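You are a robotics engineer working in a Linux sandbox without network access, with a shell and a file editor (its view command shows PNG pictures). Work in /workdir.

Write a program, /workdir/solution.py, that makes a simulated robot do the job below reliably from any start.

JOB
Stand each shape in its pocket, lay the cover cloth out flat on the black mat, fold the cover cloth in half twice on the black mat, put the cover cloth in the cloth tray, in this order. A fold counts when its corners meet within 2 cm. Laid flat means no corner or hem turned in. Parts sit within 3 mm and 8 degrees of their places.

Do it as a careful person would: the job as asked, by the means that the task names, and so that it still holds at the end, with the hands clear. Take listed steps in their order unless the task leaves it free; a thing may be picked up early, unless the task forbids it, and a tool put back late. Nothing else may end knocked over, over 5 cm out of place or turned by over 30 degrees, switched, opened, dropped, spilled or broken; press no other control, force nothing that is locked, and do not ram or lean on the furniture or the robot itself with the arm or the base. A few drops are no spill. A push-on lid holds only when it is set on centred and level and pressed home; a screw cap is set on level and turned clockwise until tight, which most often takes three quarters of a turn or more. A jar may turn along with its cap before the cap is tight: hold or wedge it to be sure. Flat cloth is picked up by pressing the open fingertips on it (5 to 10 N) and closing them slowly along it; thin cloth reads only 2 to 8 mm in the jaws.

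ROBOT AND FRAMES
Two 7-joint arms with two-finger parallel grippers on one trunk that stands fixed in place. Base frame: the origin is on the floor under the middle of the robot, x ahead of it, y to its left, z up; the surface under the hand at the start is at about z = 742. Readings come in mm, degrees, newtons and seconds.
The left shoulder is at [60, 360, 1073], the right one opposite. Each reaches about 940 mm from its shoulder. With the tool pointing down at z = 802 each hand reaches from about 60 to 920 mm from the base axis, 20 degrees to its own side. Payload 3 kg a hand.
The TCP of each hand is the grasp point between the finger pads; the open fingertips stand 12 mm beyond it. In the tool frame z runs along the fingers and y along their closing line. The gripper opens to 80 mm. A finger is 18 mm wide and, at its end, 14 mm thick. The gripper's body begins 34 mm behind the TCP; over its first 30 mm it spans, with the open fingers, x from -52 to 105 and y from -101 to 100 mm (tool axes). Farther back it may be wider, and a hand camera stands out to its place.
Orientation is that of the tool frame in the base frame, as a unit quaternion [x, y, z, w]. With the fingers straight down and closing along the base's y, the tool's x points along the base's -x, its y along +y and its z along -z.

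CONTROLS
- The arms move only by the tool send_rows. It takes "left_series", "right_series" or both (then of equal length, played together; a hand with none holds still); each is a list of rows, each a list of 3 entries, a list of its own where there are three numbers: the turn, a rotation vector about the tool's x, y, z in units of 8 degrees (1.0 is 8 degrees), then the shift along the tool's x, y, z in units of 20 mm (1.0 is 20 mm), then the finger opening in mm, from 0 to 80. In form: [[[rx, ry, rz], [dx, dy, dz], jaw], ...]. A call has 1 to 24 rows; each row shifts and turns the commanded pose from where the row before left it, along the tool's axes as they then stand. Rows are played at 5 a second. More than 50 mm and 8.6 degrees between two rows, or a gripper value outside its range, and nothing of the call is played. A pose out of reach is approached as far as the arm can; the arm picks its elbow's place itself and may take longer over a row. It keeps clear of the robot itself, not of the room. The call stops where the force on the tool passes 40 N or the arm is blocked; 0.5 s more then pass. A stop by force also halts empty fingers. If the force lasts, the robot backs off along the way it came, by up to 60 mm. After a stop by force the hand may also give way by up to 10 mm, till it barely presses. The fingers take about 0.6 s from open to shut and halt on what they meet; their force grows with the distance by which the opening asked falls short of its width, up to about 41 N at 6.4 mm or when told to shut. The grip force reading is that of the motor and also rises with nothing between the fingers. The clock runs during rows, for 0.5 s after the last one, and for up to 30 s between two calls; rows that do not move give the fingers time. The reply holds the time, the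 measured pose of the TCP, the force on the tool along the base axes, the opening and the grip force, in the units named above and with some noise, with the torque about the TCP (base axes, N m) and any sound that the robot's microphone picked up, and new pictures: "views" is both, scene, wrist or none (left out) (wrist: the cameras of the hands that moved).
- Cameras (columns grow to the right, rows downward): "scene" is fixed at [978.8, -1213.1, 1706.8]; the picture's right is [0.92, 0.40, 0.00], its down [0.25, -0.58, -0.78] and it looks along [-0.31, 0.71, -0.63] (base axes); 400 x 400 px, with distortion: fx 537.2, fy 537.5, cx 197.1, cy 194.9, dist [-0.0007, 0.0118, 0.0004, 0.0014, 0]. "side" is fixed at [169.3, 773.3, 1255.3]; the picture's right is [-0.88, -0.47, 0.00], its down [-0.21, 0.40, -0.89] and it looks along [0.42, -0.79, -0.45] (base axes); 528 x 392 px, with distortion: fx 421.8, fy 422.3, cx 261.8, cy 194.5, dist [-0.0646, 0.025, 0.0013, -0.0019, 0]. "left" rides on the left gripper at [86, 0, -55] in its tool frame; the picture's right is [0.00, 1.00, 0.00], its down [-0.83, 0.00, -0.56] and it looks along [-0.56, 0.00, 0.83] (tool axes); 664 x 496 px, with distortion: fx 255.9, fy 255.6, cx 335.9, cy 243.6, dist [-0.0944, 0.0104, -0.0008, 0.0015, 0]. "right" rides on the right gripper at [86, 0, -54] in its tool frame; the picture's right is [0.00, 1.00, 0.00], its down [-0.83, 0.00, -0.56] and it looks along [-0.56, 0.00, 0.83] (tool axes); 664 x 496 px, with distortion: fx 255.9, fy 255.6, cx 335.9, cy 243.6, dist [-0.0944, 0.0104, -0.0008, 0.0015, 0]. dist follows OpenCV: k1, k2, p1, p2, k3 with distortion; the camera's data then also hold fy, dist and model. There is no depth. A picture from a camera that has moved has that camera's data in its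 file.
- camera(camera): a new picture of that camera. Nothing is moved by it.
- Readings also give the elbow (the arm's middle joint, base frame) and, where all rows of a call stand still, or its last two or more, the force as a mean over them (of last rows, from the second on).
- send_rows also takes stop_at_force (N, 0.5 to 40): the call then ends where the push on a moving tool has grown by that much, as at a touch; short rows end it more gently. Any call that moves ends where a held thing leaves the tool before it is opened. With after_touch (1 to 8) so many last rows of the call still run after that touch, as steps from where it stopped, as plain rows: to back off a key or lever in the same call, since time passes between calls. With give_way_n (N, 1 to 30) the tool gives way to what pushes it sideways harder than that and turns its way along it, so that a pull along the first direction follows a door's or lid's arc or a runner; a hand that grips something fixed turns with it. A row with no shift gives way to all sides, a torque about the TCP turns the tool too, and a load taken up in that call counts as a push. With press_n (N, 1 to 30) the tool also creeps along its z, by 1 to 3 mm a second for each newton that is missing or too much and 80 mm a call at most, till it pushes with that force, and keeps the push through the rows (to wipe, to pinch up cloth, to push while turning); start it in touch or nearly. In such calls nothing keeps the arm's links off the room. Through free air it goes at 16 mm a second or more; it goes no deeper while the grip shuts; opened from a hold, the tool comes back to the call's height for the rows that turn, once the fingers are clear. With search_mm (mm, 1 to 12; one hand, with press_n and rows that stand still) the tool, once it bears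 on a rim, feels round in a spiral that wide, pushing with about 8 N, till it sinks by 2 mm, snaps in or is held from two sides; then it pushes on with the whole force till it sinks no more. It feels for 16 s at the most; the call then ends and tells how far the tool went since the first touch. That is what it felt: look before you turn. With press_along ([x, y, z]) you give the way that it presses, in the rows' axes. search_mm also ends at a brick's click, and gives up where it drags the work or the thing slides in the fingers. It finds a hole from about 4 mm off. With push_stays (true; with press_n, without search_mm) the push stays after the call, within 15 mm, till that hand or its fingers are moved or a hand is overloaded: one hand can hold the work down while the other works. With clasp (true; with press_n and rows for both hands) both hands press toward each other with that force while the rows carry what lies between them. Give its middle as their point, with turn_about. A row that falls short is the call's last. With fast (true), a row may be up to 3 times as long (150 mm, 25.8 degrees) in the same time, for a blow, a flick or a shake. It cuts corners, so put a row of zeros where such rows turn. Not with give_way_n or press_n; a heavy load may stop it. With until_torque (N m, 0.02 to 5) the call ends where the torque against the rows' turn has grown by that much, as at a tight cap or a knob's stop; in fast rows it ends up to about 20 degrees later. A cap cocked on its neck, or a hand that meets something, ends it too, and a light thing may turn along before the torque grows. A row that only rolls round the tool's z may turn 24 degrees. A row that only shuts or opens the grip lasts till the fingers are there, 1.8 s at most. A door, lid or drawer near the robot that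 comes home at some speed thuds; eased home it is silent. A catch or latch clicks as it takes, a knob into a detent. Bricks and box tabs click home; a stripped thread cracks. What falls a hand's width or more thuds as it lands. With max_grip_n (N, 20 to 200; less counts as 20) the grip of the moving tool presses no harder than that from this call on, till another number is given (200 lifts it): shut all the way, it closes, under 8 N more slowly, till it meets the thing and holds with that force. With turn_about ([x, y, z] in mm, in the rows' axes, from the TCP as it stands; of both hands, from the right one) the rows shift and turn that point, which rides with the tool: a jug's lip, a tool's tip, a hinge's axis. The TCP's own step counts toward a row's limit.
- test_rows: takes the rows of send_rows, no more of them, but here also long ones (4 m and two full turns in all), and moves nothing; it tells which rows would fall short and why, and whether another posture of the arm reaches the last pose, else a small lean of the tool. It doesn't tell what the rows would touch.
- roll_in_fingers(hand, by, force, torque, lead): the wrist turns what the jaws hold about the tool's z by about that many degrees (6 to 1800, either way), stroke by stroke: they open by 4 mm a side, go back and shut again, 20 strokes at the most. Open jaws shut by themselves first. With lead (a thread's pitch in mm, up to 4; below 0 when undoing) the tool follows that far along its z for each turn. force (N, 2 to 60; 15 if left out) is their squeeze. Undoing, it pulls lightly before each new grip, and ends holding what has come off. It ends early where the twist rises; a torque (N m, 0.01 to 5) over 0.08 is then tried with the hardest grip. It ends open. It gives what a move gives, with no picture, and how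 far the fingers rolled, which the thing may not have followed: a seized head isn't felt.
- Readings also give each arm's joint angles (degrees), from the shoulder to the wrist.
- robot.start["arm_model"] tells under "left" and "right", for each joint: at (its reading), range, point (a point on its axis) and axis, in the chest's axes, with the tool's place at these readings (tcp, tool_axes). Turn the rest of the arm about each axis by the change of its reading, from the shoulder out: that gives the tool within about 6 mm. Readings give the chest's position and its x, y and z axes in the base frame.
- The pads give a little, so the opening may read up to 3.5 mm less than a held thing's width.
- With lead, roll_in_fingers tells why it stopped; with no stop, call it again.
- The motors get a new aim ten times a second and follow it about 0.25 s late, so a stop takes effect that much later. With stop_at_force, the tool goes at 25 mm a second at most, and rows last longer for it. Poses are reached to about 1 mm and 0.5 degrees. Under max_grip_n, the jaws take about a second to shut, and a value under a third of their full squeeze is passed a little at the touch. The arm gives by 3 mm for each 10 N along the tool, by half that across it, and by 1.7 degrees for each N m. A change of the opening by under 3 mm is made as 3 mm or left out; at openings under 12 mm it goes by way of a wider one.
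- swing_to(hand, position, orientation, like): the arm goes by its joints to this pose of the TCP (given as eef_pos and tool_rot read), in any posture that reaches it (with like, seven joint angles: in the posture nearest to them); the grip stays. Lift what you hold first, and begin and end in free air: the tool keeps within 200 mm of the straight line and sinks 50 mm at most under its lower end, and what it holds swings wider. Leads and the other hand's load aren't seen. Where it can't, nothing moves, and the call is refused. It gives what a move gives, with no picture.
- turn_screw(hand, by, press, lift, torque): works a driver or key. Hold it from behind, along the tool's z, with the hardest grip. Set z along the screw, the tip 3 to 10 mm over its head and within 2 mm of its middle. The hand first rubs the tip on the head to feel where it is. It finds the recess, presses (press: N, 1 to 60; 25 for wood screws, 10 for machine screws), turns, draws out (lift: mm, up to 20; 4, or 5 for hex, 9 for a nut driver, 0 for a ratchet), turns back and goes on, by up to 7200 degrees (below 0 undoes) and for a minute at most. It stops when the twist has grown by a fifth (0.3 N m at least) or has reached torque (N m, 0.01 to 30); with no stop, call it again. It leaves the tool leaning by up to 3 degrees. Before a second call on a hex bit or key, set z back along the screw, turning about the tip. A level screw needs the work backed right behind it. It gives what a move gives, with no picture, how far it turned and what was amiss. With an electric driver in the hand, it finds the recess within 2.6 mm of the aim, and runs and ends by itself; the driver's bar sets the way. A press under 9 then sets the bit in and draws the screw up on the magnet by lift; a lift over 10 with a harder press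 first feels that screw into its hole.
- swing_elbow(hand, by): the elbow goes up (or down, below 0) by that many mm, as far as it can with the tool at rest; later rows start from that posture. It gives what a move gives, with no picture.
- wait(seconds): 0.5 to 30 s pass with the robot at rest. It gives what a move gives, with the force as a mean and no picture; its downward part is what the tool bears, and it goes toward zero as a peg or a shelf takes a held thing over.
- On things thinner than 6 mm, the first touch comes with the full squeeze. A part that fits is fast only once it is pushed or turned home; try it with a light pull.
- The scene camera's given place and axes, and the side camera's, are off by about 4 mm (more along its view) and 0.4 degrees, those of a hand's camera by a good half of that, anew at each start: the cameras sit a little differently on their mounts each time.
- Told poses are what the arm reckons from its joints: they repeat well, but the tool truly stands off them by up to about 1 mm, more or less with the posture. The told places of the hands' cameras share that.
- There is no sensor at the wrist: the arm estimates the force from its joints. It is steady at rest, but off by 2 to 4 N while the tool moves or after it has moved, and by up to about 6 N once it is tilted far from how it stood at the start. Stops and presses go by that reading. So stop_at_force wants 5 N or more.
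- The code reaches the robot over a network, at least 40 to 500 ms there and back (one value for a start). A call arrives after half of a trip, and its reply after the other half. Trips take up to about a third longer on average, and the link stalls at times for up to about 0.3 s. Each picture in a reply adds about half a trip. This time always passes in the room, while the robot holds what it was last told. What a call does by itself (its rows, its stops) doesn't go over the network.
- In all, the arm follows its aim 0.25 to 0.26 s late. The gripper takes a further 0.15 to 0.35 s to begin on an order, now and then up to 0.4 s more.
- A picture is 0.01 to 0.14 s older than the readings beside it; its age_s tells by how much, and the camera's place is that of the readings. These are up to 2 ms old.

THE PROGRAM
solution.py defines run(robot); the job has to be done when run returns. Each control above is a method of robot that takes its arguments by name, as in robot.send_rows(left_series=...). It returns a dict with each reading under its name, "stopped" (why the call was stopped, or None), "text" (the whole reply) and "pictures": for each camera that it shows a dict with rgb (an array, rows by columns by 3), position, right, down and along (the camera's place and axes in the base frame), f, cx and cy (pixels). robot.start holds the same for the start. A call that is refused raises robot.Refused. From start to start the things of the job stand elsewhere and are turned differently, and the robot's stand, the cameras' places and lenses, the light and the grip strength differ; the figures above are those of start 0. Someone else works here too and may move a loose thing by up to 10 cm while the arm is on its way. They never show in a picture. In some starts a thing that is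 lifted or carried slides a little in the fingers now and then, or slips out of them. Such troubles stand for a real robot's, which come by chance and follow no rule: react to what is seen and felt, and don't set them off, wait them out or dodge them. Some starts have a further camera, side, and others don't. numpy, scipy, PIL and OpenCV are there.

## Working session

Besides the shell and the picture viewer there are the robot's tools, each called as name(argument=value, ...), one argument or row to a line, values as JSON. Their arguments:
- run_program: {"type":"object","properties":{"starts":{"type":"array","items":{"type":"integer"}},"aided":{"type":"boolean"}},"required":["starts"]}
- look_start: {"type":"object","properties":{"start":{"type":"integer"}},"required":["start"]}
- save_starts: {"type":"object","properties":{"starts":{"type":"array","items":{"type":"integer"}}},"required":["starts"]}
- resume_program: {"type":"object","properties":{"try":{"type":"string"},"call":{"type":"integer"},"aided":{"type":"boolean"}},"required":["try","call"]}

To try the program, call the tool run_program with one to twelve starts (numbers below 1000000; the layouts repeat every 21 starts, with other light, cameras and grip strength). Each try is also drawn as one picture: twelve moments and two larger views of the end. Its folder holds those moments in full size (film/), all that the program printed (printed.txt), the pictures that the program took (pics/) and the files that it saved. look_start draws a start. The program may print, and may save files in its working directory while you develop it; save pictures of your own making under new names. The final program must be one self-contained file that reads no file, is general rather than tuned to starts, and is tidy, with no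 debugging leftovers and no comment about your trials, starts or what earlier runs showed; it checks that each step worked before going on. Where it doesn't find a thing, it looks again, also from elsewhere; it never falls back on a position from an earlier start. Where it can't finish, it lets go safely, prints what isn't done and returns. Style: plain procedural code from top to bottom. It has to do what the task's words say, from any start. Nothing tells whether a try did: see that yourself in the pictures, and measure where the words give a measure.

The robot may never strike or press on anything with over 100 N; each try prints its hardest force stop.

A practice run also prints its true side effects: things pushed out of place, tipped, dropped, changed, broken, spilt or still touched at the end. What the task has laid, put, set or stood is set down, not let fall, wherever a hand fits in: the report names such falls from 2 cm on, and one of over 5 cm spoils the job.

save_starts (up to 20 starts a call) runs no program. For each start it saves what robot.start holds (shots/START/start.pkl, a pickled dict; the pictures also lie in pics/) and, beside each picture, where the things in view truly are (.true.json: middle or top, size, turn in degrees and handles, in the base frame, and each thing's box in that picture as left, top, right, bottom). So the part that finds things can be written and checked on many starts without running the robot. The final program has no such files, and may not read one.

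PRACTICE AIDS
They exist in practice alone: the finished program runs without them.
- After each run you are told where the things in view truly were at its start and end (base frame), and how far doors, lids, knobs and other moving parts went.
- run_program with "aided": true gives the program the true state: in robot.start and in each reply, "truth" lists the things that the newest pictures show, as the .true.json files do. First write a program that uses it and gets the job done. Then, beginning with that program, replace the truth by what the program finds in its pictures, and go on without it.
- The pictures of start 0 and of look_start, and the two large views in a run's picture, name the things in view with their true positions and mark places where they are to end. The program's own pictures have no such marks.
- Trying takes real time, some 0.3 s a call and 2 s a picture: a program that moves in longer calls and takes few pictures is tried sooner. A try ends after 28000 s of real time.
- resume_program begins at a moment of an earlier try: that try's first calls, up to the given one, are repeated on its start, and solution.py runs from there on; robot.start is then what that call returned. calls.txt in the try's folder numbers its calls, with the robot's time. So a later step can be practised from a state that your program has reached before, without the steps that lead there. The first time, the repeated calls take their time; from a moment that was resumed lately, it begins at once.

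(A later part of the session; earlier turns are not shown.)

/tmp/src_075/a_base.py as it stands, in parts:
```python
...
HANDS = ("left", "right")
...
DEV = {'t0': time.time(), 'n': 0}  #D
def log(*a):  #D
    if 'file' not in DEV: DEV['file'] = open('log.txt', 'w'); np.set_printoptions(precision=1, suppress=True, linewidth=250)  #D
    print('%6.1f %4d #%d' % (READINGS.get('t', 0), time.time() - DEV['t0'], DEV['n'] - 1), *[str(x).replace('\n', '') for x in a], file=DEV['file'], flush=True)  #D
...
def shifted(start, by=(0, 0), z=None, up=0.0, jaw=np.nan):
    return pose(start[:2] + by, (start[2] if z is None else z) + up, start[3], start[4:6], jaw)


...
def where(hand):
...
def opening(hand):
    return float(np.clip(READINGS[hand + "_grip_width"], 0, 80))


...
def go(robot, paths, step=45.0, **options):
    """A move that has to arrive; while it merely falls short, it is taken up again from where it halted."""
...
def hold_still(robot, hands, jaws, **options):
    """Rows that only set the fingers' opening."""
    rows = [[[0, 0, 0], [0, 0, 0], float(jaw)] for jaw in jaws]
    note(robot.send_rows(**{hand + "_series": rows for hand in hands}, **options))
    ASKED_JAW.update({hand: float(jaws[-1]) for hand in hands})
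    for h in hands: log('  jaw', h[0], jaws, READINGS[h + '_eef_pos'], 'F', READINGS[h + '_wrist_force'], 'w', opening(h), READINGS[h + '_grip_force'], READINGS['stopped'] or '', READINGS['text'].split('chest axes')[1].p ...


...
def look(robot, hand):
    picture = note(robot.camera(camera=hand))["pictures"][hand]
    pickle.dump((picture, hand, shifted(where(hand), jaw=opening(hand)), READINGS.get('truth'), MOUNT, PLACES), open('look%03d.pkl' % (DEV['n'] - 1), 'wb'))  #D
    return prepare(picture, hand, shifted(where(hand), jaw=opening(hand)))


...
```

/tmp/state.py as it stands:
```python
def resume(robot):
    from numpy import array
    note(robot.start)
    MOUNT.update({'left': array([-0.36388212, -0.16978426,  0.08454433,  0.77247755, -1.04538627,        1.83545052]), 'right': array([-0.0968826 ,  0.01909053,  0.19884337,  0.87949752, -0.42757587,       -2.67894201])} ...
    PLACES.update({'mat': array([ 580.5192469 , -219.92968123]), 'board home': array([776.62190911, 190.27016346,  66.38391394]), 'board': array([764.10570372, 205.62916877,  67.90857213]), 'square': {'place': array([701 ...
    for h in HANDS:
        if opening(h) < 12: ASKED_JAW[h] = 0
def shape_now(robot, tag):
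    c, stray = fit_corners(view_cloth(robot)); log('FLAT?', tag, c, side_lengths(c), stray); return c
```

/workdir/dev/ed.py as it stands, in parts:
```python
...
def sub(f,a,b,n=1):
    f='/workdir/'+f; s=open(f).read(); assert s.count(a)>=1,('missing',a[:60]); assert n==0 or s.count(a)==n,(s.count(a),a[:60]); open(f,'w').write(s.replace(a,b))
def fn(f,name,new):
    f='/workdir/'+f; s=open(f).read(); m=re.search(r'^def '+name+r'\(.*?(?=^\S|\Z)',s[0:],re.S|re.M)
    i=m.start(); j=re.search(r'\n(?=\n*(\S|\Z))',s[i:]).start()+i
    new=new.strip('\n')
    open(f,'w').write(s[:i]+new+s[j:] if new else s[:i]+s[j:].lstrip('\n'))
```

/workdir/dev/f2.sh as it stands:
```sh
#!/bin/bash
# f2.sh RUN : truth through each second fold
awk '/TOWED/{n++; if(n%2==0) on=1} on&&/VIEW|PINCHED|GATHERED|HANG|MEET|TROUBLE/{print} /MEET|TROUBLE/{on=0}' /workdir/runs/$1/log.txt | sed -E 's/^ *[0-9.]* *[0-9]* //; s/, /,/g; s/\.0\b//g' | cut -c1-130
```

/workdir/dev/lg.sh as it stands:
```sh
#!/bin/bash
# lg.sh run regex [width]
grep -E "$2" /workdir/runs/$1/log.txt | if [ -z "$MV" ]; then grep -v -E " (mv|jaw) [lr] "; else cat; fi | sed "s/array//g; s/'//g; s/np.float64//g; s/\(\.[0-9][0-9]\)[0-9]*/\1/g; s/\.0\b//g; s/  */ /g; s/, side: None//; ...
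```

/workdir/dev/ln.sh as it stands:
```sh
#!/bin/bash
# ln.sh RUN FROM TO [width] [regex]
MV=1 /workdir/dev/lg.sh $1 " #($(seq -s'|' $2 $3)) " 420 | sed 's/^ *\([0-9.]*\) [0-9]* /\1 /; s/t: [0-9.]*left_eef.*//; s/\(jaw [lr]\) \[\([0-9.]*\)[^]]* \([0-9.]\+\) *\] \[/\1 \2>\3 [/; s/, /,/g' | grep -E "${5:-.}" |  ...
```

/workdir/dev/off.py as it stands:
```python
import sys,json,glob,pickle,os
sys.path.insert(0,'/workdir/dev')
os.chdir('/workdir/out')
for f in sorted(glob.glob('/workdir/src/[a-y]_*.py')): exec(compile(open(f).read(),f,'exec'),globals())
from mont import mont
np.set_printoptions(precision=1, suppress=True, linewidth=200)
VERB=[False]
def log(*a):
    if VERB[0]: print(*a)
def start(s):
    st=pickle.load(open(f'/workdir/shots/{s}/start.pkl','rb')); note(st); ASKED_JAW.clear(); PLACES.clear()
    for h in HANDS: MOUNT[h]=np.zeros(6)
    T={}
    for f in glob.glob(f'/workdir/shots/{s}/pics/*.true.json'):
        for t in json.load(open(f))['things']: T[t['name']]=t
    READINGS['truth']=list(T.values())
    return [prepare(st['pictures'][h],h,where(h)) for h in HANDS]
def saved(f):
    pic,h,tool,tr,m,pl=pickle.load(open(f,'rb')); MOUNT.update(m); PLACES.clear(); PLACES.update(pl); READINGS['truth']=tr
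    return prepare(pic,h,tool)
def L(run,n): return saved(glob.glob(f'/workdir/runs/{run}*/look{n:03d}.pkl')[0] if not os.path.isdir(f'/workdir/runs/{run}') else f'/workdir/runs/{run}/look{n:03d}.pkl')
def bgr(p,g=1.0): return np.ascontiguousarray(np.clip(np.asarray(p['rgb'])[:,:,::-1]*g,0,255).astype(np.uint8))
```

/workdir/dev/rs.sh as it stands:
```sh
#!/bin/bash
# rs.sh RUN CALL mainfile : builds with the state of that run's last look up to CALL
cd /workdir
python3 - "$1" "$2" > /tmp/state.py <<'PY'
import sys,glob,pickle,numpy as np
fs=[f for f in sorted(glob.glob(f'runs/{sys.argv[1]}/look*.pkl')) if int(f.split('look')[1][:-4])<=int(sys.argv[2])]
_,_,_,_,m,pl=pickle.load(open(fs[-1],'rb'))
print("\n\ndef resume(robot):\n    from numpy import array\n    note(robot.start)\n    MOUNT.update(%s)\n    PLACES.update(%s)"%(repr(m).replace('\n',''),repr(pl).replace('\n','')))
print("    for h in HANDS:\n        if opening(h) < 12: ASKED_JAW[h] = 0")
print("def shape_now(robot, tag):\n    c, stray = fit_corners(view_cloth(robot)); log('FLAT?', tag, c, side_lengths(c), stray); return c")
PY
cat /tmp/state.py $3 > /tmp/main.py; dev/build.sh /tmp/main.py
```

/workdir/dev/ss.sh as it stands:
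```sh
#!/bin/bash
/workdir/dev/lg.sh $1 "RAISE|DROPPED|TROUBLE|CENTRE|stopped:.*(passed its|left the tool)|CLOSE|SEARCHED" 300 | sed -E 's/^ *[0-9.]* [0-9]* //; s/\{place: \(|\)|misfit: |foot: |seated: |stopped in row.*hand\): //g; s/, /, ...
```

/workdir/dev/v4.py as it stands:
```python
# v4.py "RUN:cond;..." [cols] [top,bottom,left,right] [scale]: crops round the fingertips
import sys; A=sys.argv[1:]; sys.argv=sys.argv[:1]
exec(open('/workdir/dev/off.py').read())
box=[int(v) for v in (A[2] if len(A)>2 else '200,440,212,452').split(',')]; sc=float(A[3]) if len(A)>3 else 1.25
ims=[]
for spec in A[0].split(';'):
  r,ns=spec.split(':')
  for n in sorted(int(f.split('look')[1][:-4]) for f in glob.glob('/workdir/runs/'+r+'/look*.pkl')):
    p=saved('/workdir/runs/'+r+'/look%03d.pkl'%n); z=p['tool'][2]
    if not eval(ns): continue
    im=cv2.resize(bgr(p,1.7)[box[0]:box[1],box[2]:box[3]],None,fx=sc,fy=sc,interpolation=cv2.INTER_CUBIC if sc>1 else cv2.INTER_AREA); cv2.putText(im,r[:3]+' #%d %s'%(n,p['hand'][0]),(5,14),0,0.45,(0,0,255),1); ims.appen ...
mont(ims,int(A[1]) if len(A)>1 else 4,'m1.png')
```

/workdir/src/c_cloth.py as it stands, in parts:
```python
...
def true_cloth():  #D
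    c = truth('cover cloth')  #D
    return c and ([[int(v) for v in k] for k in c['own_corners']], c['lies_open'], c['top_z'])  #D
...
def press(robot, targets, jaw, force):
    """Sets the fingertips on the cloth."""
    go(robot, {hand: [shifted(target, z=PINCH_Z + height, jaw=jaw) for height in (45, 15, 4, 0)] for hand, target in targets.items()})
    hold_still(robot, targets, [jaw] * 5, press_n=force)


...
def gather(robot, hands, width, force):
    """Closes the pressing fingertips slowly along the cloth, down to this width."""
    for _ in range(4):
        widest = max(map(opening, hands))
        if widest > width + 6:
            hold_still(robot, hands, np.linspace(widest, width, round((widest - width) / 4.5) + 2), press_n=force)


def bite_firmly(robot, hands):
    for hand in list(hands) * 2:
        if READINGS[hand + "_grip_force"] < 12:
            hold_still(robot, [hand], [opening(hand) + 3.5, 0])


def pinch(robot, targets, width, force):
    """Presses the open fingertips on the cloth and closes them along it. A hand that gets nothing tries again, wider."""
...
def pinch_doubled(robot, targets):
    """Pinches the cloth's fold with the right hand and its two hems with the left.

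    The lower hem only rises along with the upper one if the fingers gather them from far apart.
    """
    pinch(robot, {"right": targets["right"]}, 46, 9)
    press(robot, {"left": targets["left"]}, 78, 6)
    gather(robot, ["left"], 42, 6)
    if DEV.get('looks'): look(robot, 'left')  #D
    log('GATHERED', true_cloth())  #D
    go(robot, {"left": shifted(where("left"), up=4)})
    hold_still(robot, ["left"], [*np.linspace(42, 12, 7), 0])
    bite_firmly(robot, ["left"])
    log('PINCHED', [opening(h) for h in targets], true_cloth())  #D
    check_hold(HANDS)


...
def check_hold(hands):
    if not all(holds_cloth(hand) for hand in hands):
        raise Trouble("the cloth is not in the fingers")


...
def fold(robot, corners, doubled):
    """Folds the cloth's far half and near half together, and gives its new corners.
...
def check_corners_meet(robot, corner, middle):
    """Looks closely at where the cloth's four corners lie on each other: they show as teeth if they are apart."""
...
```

View /workdir/out/m1.png

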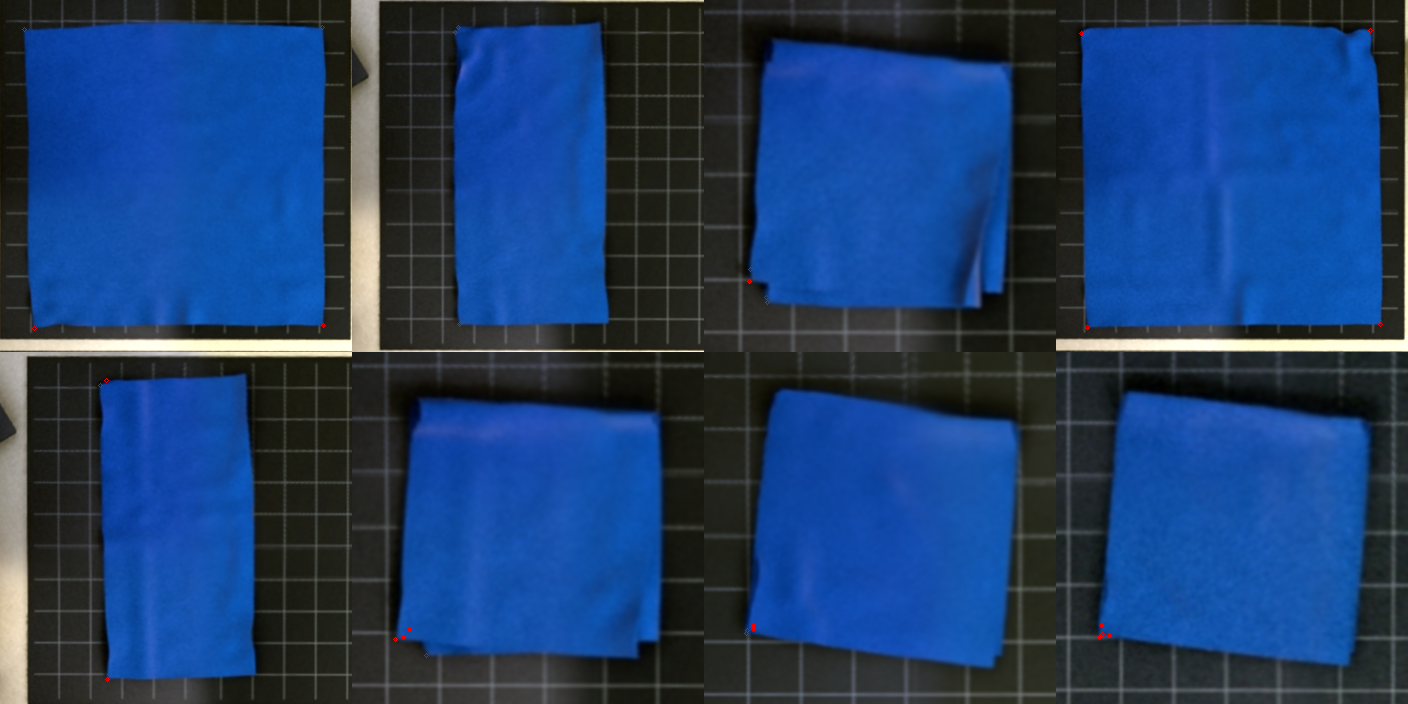

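```bash
cd /workdir; dev/ln.sh 077_start9 165 174 130; dev/ln.sh 077_start9 351 356 130 " l "; dev/ln.sh 075_start6 340 345 130 " l "; dev/ln.sh 074_start13 30 37 130 " l "; sed -n 170,173p runs/077_start9/calls.txt
```

```text
279.5 #165 mv r [681,-120,759,91,0,4,46] err [ 0.3 1. 0. -0. 0.2 0.2] F [-1.1,-0.2,2.4] w 46.1 0 q [1,49,21,98,-21,35,-59] 
281.1 #166 jaw r 46>46 [681.9,-118.9,756.1] F [-2.6,-1.5,9.2] w 46.1 0.2 
283.9 #167 jaw r 46.1>12. [682.1,-118.7,756.1] F [-1.1,-1.2,8.6] w 11.2 0.9 
285.4 #168 jaw r [0] [681.6,-118.9,756.2] F [0,0,2.2] w 2.6 31.6 
285.4 #168 PINCHED [2.6] ([[497,35,750],[498,34,743],[867,38,743],[859,42,743]],0.48,759)
287 #169 mv l [678,39,759,-89,0,-4,78] err [ 0.8 -0.2 -0.5 -0. -0.1 0.1] F [-0.2,-0.7,0.5] w 78.1 0 q [7,54,23,89,-23,40,-50] 
288.6 #170 jaw l 78>78 [679.1,39.4,756.8] F [-2.5,0.9,5.8] w 78.1 0.1 
293.9 #171 jaw l 78.1>42. [678.3,38.1,756.6] F [-0.3,-0.4,4.9] w 40.6 0.7 
293.9 #171 GATHERED ([[513,50,749],[514,48,743],[850,52,743],[842,55,743]],0.46,769)
294.7 #172 mv l [678,38,761,-89,0,-4,42] err [ 0. 0.4 -3.4 0. 0. 0. ] F [-0.5,0.1,1.4] w 40.6 0 q [8,54,22,90,-24,39,-50] 
298.1 #173 jaw l >0 [678.3,39.3,757.6] F [-0.8,-0.5,1.4] w 2.9 34.2 
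298.1 #173 PINCHED [2.9,2.6] ([[524,56,750],[517,50,743],[849,52,743],[829,62,743]],0.45,773)
304 #174 mv l [411,39,955,-90,0,-4,0] err [ 1.2 0.5 0.6 0. -0.2 -0.1] F [-0.6,-0.9,1.6] w 2.9 33.8 q [0,-4,41,142,9,39,-55] 
304 #174 mv r [411,-121,955,90,0,4,0] err [ 0.7 0.5 -1.3 -0.2 0.2 0.4] F [-1,0,-0.4] w 2.6 31.7 q [-3,-14,37,151,19,39,-70] 

595 #351 mv l [680,39,759,-88,0,-4,78] err [ 0.2 -0.2 -0.4 0.2 -0.1 -0.1] F [-0.4,-0.5,1.4] w 78.1 0 q [12,53,17,90,-16,38,-53] 
596.5 #352 jaw l 78>78 [680.7,38.5,756.6] F [-2,-0.4,6.5] w 78.1 0.2 
599.5 #353 jaw l 78.1>42. [680.6,37.9,756.7] F [-0.1,-1.4,7.1] w 40.3 0.6 
600.2 #354 mv l [681,38,761,-88,0,-5,42] err [-0.4 0.4 -2.8 -0. -0.1 -0.1] F [-1.2,-1.5,1.4] w 40.3 0 q [12,53,17,90,-16,38,-53] 
607.5 #355 jaw l >0 [679.9,38.5,757.7] F [-0.9,0,0.9] w 12.5 24.2 
612.7 #356 mv l [411,39,955,-90,0,-4,0] err [-0.5 0.6 -1. 0.2 -0.1 -0. ] F [-1,-1.3,1.3] w 12.5 24.1 q [9,-4,33,142,9,38,-55] 

552.5 #340 mv l [728,-57,759,-89,0,-4,78] err [-0.3 0.5 0.4 0.2 -0.2 0.1] F [-0.1,-0.1,0.3] w 78.2 0.1 q [19,73,24,52,-23,57,-50] 
554.2 #341 jaw l 78>78 [728.6,-57.8,756.2] F [-0.2,-0.5,5.8] w 78.2 0 stops so far: 1,the hardest at 40 N
557.6 #342 jaw l 78.2>42. [728.5,-57.9,756.2] F [-0.1,1.4,5.3] w 40.2 0.7 stops so far: 1,the hardest at 40 N
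559.2 #343 mv l [728,-58,760,-88,0,-4,42] err [-0.1 0.3 -3.8 0.1 -0.2 0.5] F [0.1,1.5,1.8] w 41 0.2 q [19,73,23,51,-22,57,-50] sto
563 #344 jaw l >0 [728.3,-57.6,756.4] F [1.1,-0.6,2] w 3.8 32.1 stops so far: 1,the hardest at 40 N
568.4 #345 mv l [461,-57,955,-90,0,-4,0] err [-0.9 -0.6 -1.2 0.4 -0.3 0.1] F [1.2,-1.7,-0.2] w 3.8 32.4 q [10,15,37,122,-9,44,-38]

577.7 #30 mv l [577,-92,759,-89,0,-4,78] err [ 0.2 -0.5 -0.4 0. -0. -0.1] F [2.3,1.1,2.6] w 77.8 0.1 q [14,55,31,92,-35,40,-29] 
579.3 #31 jaw l 78>78 [577.7,-92.1,756.8] F [2.1,3,5.5] w 77.8 0 
582.4 #32 jaw l 77.8>42. [577.2,-93.1,756.9] F [3,1.5,4.5] w 41 0.8 
583.4 #34 mv l [577,-93,761,-89,0,-4,42] err [-0.3 0.2 -2.2 -0. 0. 0. ] F [2.6,1.7,0.1] w 40.7 0.1 q [14,55,31,92,-35,40,-29] 
591.3 #35 jaw l >0 [577,-92.1,758.9] F [2.4,1.4,0] w 4 9.5 
592.7 #36 jaw l 7.5>0 [577.1,-92.1,758.7] F [2.5,1.3,-1.3] w 3.6 23.6 
598 #37 mv l [312,-92,955,-90,0,-4,0] err [ 0.1 0.8 -0.6 0.1 -0.1 0.1] F [1,1,0] w 3.6 23.9 q [1,5,59,135,-4,39,-27] 

170 288.6 s send_rows
171 293.9 s send_rows
172 294.7 s send_rows
173 298.1 s send_rows
```

```bash
cd /workdir; cat > /tmp/e.py <<'EOF'
import sys; sys.path.insert(0,'/workdir/dev')
from ed import *
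sub('src/c_cloth.py','shifted(where("left"), up=4)','shifted(where("left"), up=9)')
EOF
python3 /tmp/e.py; cat > dev/m_x.py <<'EOF'
def run(robot):
    resume(robot); DEV['looks']=1
    try:
        corners = shape_now(robot, 'a'); log('TOWED'); log('TOWED')
        corners = fold(robot, corners, doubled=True)
        check_corners_meet(robot, corners[1], corners[3])
    except Trouble as t:
        log('TROUBLE', t); print(t)
EOF
dev/rs.sh 077_start9 163 dev/m_x.py
```

```text
1796 solution.py
```

resume_program(
  try="077_start9",
  call=163,
  aided=true,
)

```text
start 9: the program ran to its end; ended at 327 s after 29 calls; force stops 0; side effects: none; picture: runs/078_start9/film.png
truly, at the start (base frame, mm): shape board middle [791.0, 302.0, 750.0], turned 121.0 degrees; square prism middle [570.0, 311.0, 762.0], turned 44.0 degrees; thick cylinder middle [508.0, 276.0, 758.0], turned -99.0 degrees; hexagonal prism middle [573.0, 213.0, 761.0], turned 175.0 degrees; triangular prism middle [495.0, 375.0, 760.0], turned 155.0 degrees; thin cylinder middle [636.0, 219.0, 765.0], turned -152.0 degrees; flat slab middle [487.0, 205.0, 758.0], turned -113.0 degrees; diamond prism middle [555.0, 457.0, 760.0], turned 86.0 degrees; oval prism middle [597.0, 374.0, 759.0], turned -108.0 degrees; cover cloth middle [673.0, -42.0, 763.0], its own corners [[542.0, -13.0, 752.0], [644.0, -115.0, 743.0], [698.0, -39.0, 797.0], [692.0, 82.0, 743.0]], 28% lying open; black mat top [680.0, -70.0, 742.0], turned -90.0 degrees; cloth tray top [708.0, -458.0, 744.0], turned -81.0 degrees; cloth tray middle [708.0, -458.0, 757.0], turned -81.0 degrees
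truly, at the end (base frame, mm): shape board middle [791.0, 302.0, 750.0], turned 121.0 degrees; square prism middle [570.0, 311.0, 762.0], turned 44.0 degrees; thick cylinder middle [508.0, 276.0, 758.0], turned -99.0 degrees; hexagonal prism middle [573.0, 213.0, 761.0], turned 175.0 degrees; triangular prism middle [495.0, 375.0, 760.0], turned 155.0 degrees; thin cylinder middle [636.0, 219.0, 765.0], turned -152.0 degrees; flat slab middle [487.0, 205.0, 758.0], turned -113.0 degrees; diamond prism middle [555.0, 457.0, 760.0], turned 86.0 degrees; oval prism middle [597.0, 374.0, 759.0], turned -108.0 degrees; cover cloth middle [615.0, -35.0, 745.0], its own corners [[538.0, 64.0, 751.0], [522.0, 50.0, 744.0], [520.0, 47.0, 743.0], [534.0, 56.0, 743.0]], 27% lying open; black mat top [680.0, -70.0, 742.0], turned -90.0 degrees; cloth tray top [708.0, -458.0, 744.0], turned -81.0 degrees; cloth tray middle [708.0, -458.0, 757.0], turned -81.0 degrees
the fold is not neat
```

```bash
cd /workdir; dev/f2.sh 078_start9; dev/ln.sh 078_start9 12 20 130 " l "
```

```text
#11 PINCHED [2.6] ([[497,34,750],[498,32,743],[867,38,743],[860,42,743]],0.48,759)
#15 GATHERED ([[514,49,749],[514,47,743],[851,51,743],[843,54,743]],0.46,767)
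#17 PINCHED [2.9,2.6] ([[522,54,750],[516,48,743],[844,57,743],[824,64,743]],0.44,770)
#19 HANG ([[400,60,784],[404,42,765],[410,45,762],[414,54,781]],0.06,961) [0.5,-0.2,1.7]
#29 VIEW ([[538,64,751],[522,50,744],[520,47,743],[534,56,743]],0.27,767)
#29 TROUBLE the fold is not neat
290.8 #12 mv l [677,40,759,-89,0,-4,78] err [-0.3 -0.2 -1. -0.2 -0.1 0.1] F [-0.6,0.4,0.6] w 78.1 0 q [8,54,22,90,-23,39,-50] 
292.4 #13 jaw l 78>78 [677.8,39.4,756.7] F [-1.2,0.8,5.9] w 78.1 0.1 
301.5 #14 jaw l 78.1>42. [677.8,39.1,756.6] F [-0.7,-0.8,5.5] w 42.2 0.4 
302.4 #16 mv l [678,39,766,-88,0,-4,42] err [ 0. 0.1 -3.4 0.1 0. 0. ] F [-1.2,-1.1,1.4] w 42.2 0.1 q [8,53,22,90,-23,39,-49] 
305.5 #17 jaw l >0 [677.7,39.6,762.7] F [-2.3,-0.8,2.8] w 2.9 28.6 
310.8 #18 mv l [411,40,955,-90,0,-4,0] err [-0.1 1. -1.4 -0.2 -0. 0.1] F [-0.6,0.4,1.2] w 2.9 28.8 q [2,-4,40,142,9,39,-55] 
317.7 #20 mv l [690,40,768,-90,0,-4,0] err [-0.6 -1.1 0.4 -0.2 -0. 0.1] F [-1.5,-0.5,1] w 2.9 28.3 q [8,54,22,87,-21,42,-53] 
```

```bash
cd /workdir; python3 dev/v4.py "078_start9:n==15;074_start13:n==33" 2 "250,480,182,482" 2.0; ls runs/078_start9 runs/078_start9/film | head -40 | tr '\n' ' '; python3 - <<'EOF'
import cv2,glob,numpy as np
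a=cv2.imread('/workdir/out/m1.png'); fs=sorted(glob.glob('/workdir/runs/078_start9/film/*'))
print([cv2.imread(f).shape for f in fs[:2]], a.shape)
EOF
```

```text
runs/078_start9: calls.txt film film.png log.txt look002.pkl look003.pkl look005.pkl look006.pkl look015.pkl look025.pkl look026.pkl look028.pkl look029.pkl pics printed.txt solution.py  runs/078_start9/film: 00_0s.png 01_23s.png 02_47s.png 03_67s.png 04_83s.png 05_104s.png 06_134s.png 07_159s.png 08_195s.png 09_231s.png 10_288s.png 11_327s.png [(400, 640, 3), (400, 640, 3)] (460, 1200, 3)
```

View /workdir/out/m1.png

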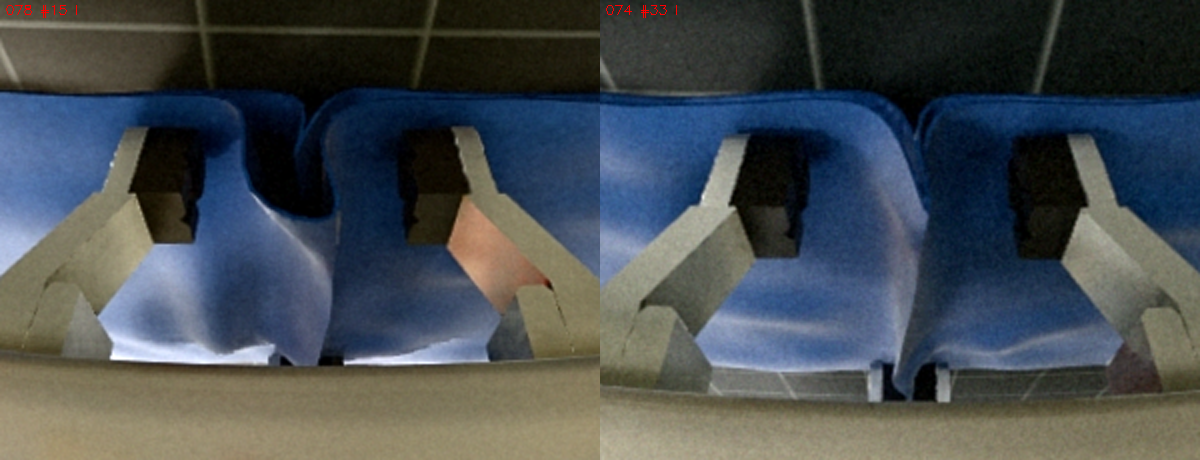

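```bash
cd /workdir; for r in runs/0{58,59,6?,70,71}_start*; do echo -n "$(basename $r): "; MV=1 dev/lg.sh $(basename $r) " jaw [lr] " 400 | sed -E 's/.*jaw ([lr]) \[ ?([0-9.]*)[^]]*\].*/\1\2/; s/\.[0-9]*//' | uniq | head -12 | tr '\n' ' '; grep -m1 HANG $r/log.txt | sed -E 's/.*HANG//; s/\[+[0-9]+, -?[0-9]+, ([0-9]+)\]+/\1/g' | cut -c1-24 | tr '\n' ' '; echo; done
cat > /tmp/e.py <<'EOF'
import sys; sys.path.insert(0,'/workdir/dev')
from ed import *
fn('src/c_cloth.py','pinch_doubled','''
def pinch_doubled(robot, targets):
    """Pinches the cloth's fold with the right hand and its two hems with the left.

    The lower hem only starts to rise with the upper one between fingers that are far apart. Gathered on from closer by,
    both stand up as one narrow ridge.
    """
    pinch(robot, {"right": targets["right"]}, 46, 9)
    for wide, narrow in DEV.get('stages', ((78, 68), (48, 24))):
        press(robot, {"left": targets["left"]}, wide, 6)
        if DEV.get('looks'): look(robot, 'left')  #D
        gather(robot, ["left"], narrow, 6)
        if DEV.get('looks'): look(robot, 'left')  #D
        log('GATHERED', opening('left'), true_cloth())  #D
        go(robot, {"left": shifted(where("left"), up=7)})
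    hold_still(robot, ["left"], [20, 16, 12, 0])
    bite_firmly(robot, ["left"])
    log('PINCHED', [opening(h) for h in targets], true_cloth())  #D
    check_hold(HANDS)
''')
EOF
python3 /tmp/e.py; dev/rs.sh 077_start9 163 dev/m_x.py
```

```text
058_start6: l42 l41 l0 l42 l41 l0 l42 l27 l0 l42 l0 
059_start6: 
060_start6: 
061_start6: r80 
062_start6: r80 l41 r41 l40 r40 l37 r37 l0 r0 l32 r32  (789, 794, 724, 724, 0. 
063_start6: l76 r76 l76 r76 l34 r34 l0 r0 
064_start6: l r l76 r76 l0 r0 l32 r32 r80 r r45 r0  (793, 788, 776, 792, 0. 
065_start6: l r l76 r76 l0 r0 l32 r32 r80 r40 r0 r24  (790, 803, 786, 787, 0. 
066_start6: l r l75 r75 l0 r0 l32 r32 r80  (785, 801, 783, 783, 0. 
067_start6: r80 r76 r56 r44 r50 r r66 r0 r20 
068_start6: r r68 r0 l70 l43 l0 l32 r32  (770, 803, 782, 752, 0. 
069_start6: r r80 r0 r30 r r79 r0 r30 
070_start6: r r43 r0 l l43 l0 l32 r32  (770, 773, 740, 743, 0. 
071_start6: r r44 r0 l80 l l32 r32  (786, 795, 783, 785, 0. 
1799 solution.py
```

resume_program(
  try="077_start9",
  call=163,
  aided=true,
)

```text
start 9: the program ran to its end; ended at 327 s after 36 calls; force stops 0; side effects: none; picture: runs/079_start9/film.png
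truly, at the start (base frame, mm): shape board middle [791.0, 302.0, 750.0], turned 121.0 degrees; square prism middle [570.0, 311.0, 762.0], turned 44.0 degrees; thick cylinder middle [508.0, 276.0, 758.0], turned -99.0 degrees; hexagonal prism middle [573.0, 213.0, 761.0], turned 175.0 degrees; triangular prism middle [495.0, 375.0, 760.0], turned 155.0 degrees; thin cylinder middle [636.0, 219.0, 765.0], turned -152.0 degrees; flat slab middle [487.0, 205.0, 758.0], turned -113.0 degrees; diamond prism middle [555.0, 457.0, 760.0], turned 86.0 degrees; oval prism middle [597.0, 374.0, 759.0], turned -108.0 degrees; cover cloth middle [673.0, -42.0, 763.0], its own corners [[542.0, -13.0, 752.0], [644.0, -115.0, 743.0], [698.0, -39.0, 797.0], [692.0, 82.0, 743.0]], 28% lying open; black mat top [680.0, -70.0, 742.0], turned -90.0 degrees; cloth tray top [708.0, -458.0, 744.0], turned -81.0 degrees; cloth tray middle [708.0, -458.0, 757.0], turned -81.0 degrees
truly, at the end (base frame, mm): shape board middle [791.0, 302.0, 750.0], turned 121.0 degrees; square prism middle [570.0, 311.0, 762.0], turned 44.0 degrees; thick cylinder middle [508.0, 276.0, 758.0], turned -99.0 degrees; hexagonal prism middle [573.0, 213.0, 761.0], turned 175.0 degrees; triangular prism middle [495.0, 375.0, 760.0], turned 155.0 degrees; thin cylinder middle [636.0, 219.0, 765.0], turned -152.0 degrees; flat slab middle [487.0, 205.0, 758.0], turned -113.0 degrees; diamond prism middle [555.0, 457.0, 760.0], turned 86.0 degrees; oval prism middle [597.0, 374.0, 759.0], turned -108.0 degrees; cover cloth middle [599.0, -64.0, 748.0], its own corners [[532.0, 53.0, 748.0], [475.0, -109.0, 749.0], [471.0, -118.0, 749.0], [516.0, 40.0, 745.0]], 28% lying open; black mat top [680.0, -70.0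, 742.0], turned -90.0 degrees; cloth tray top [708.0, -458.0, 744.0], turned -81.0 degrees; cloth tray middle [708.0, -458.0, 757.0], turned -81.0 degrees
the fold is not neat
```

```bash
cd /workdir; dev/f2.sh 079_start9; python3 dev/v4.py "079_start9:z<800" 4 "250,440,212,452" 1.4
```

```text
#11 PINCHED [2.6] ([[497,34,750],[498,33,743],[867,37,743],[859,41,743]],0.48,759)
#16 GATHERED 67.2 ([[501,38,749],[502,36,743],[863,39,743],[856,43,743]],0.47,761)
#22 GATHERED 23.4 ([[514,49,749],[514,46,743],[852,49,743],[844,53,743]],0.46,761)
#24 PINCHED [11.2,2.6] ([[518,51,750],[515,47,743],[852,49,743],[844,53,743]],0.45,762)
#26 HANG ([[412,56,788],[371,-46,727],[393,-59,715],[417,40,773]],0.09,958) [-1.9,0.4,0.5]
#36 VIEW ([[532,53,748],[475,-109,749],[471,-118,749],[516,40,745]],0.28,770)
#36 TROUBLE the fold is not neat
```

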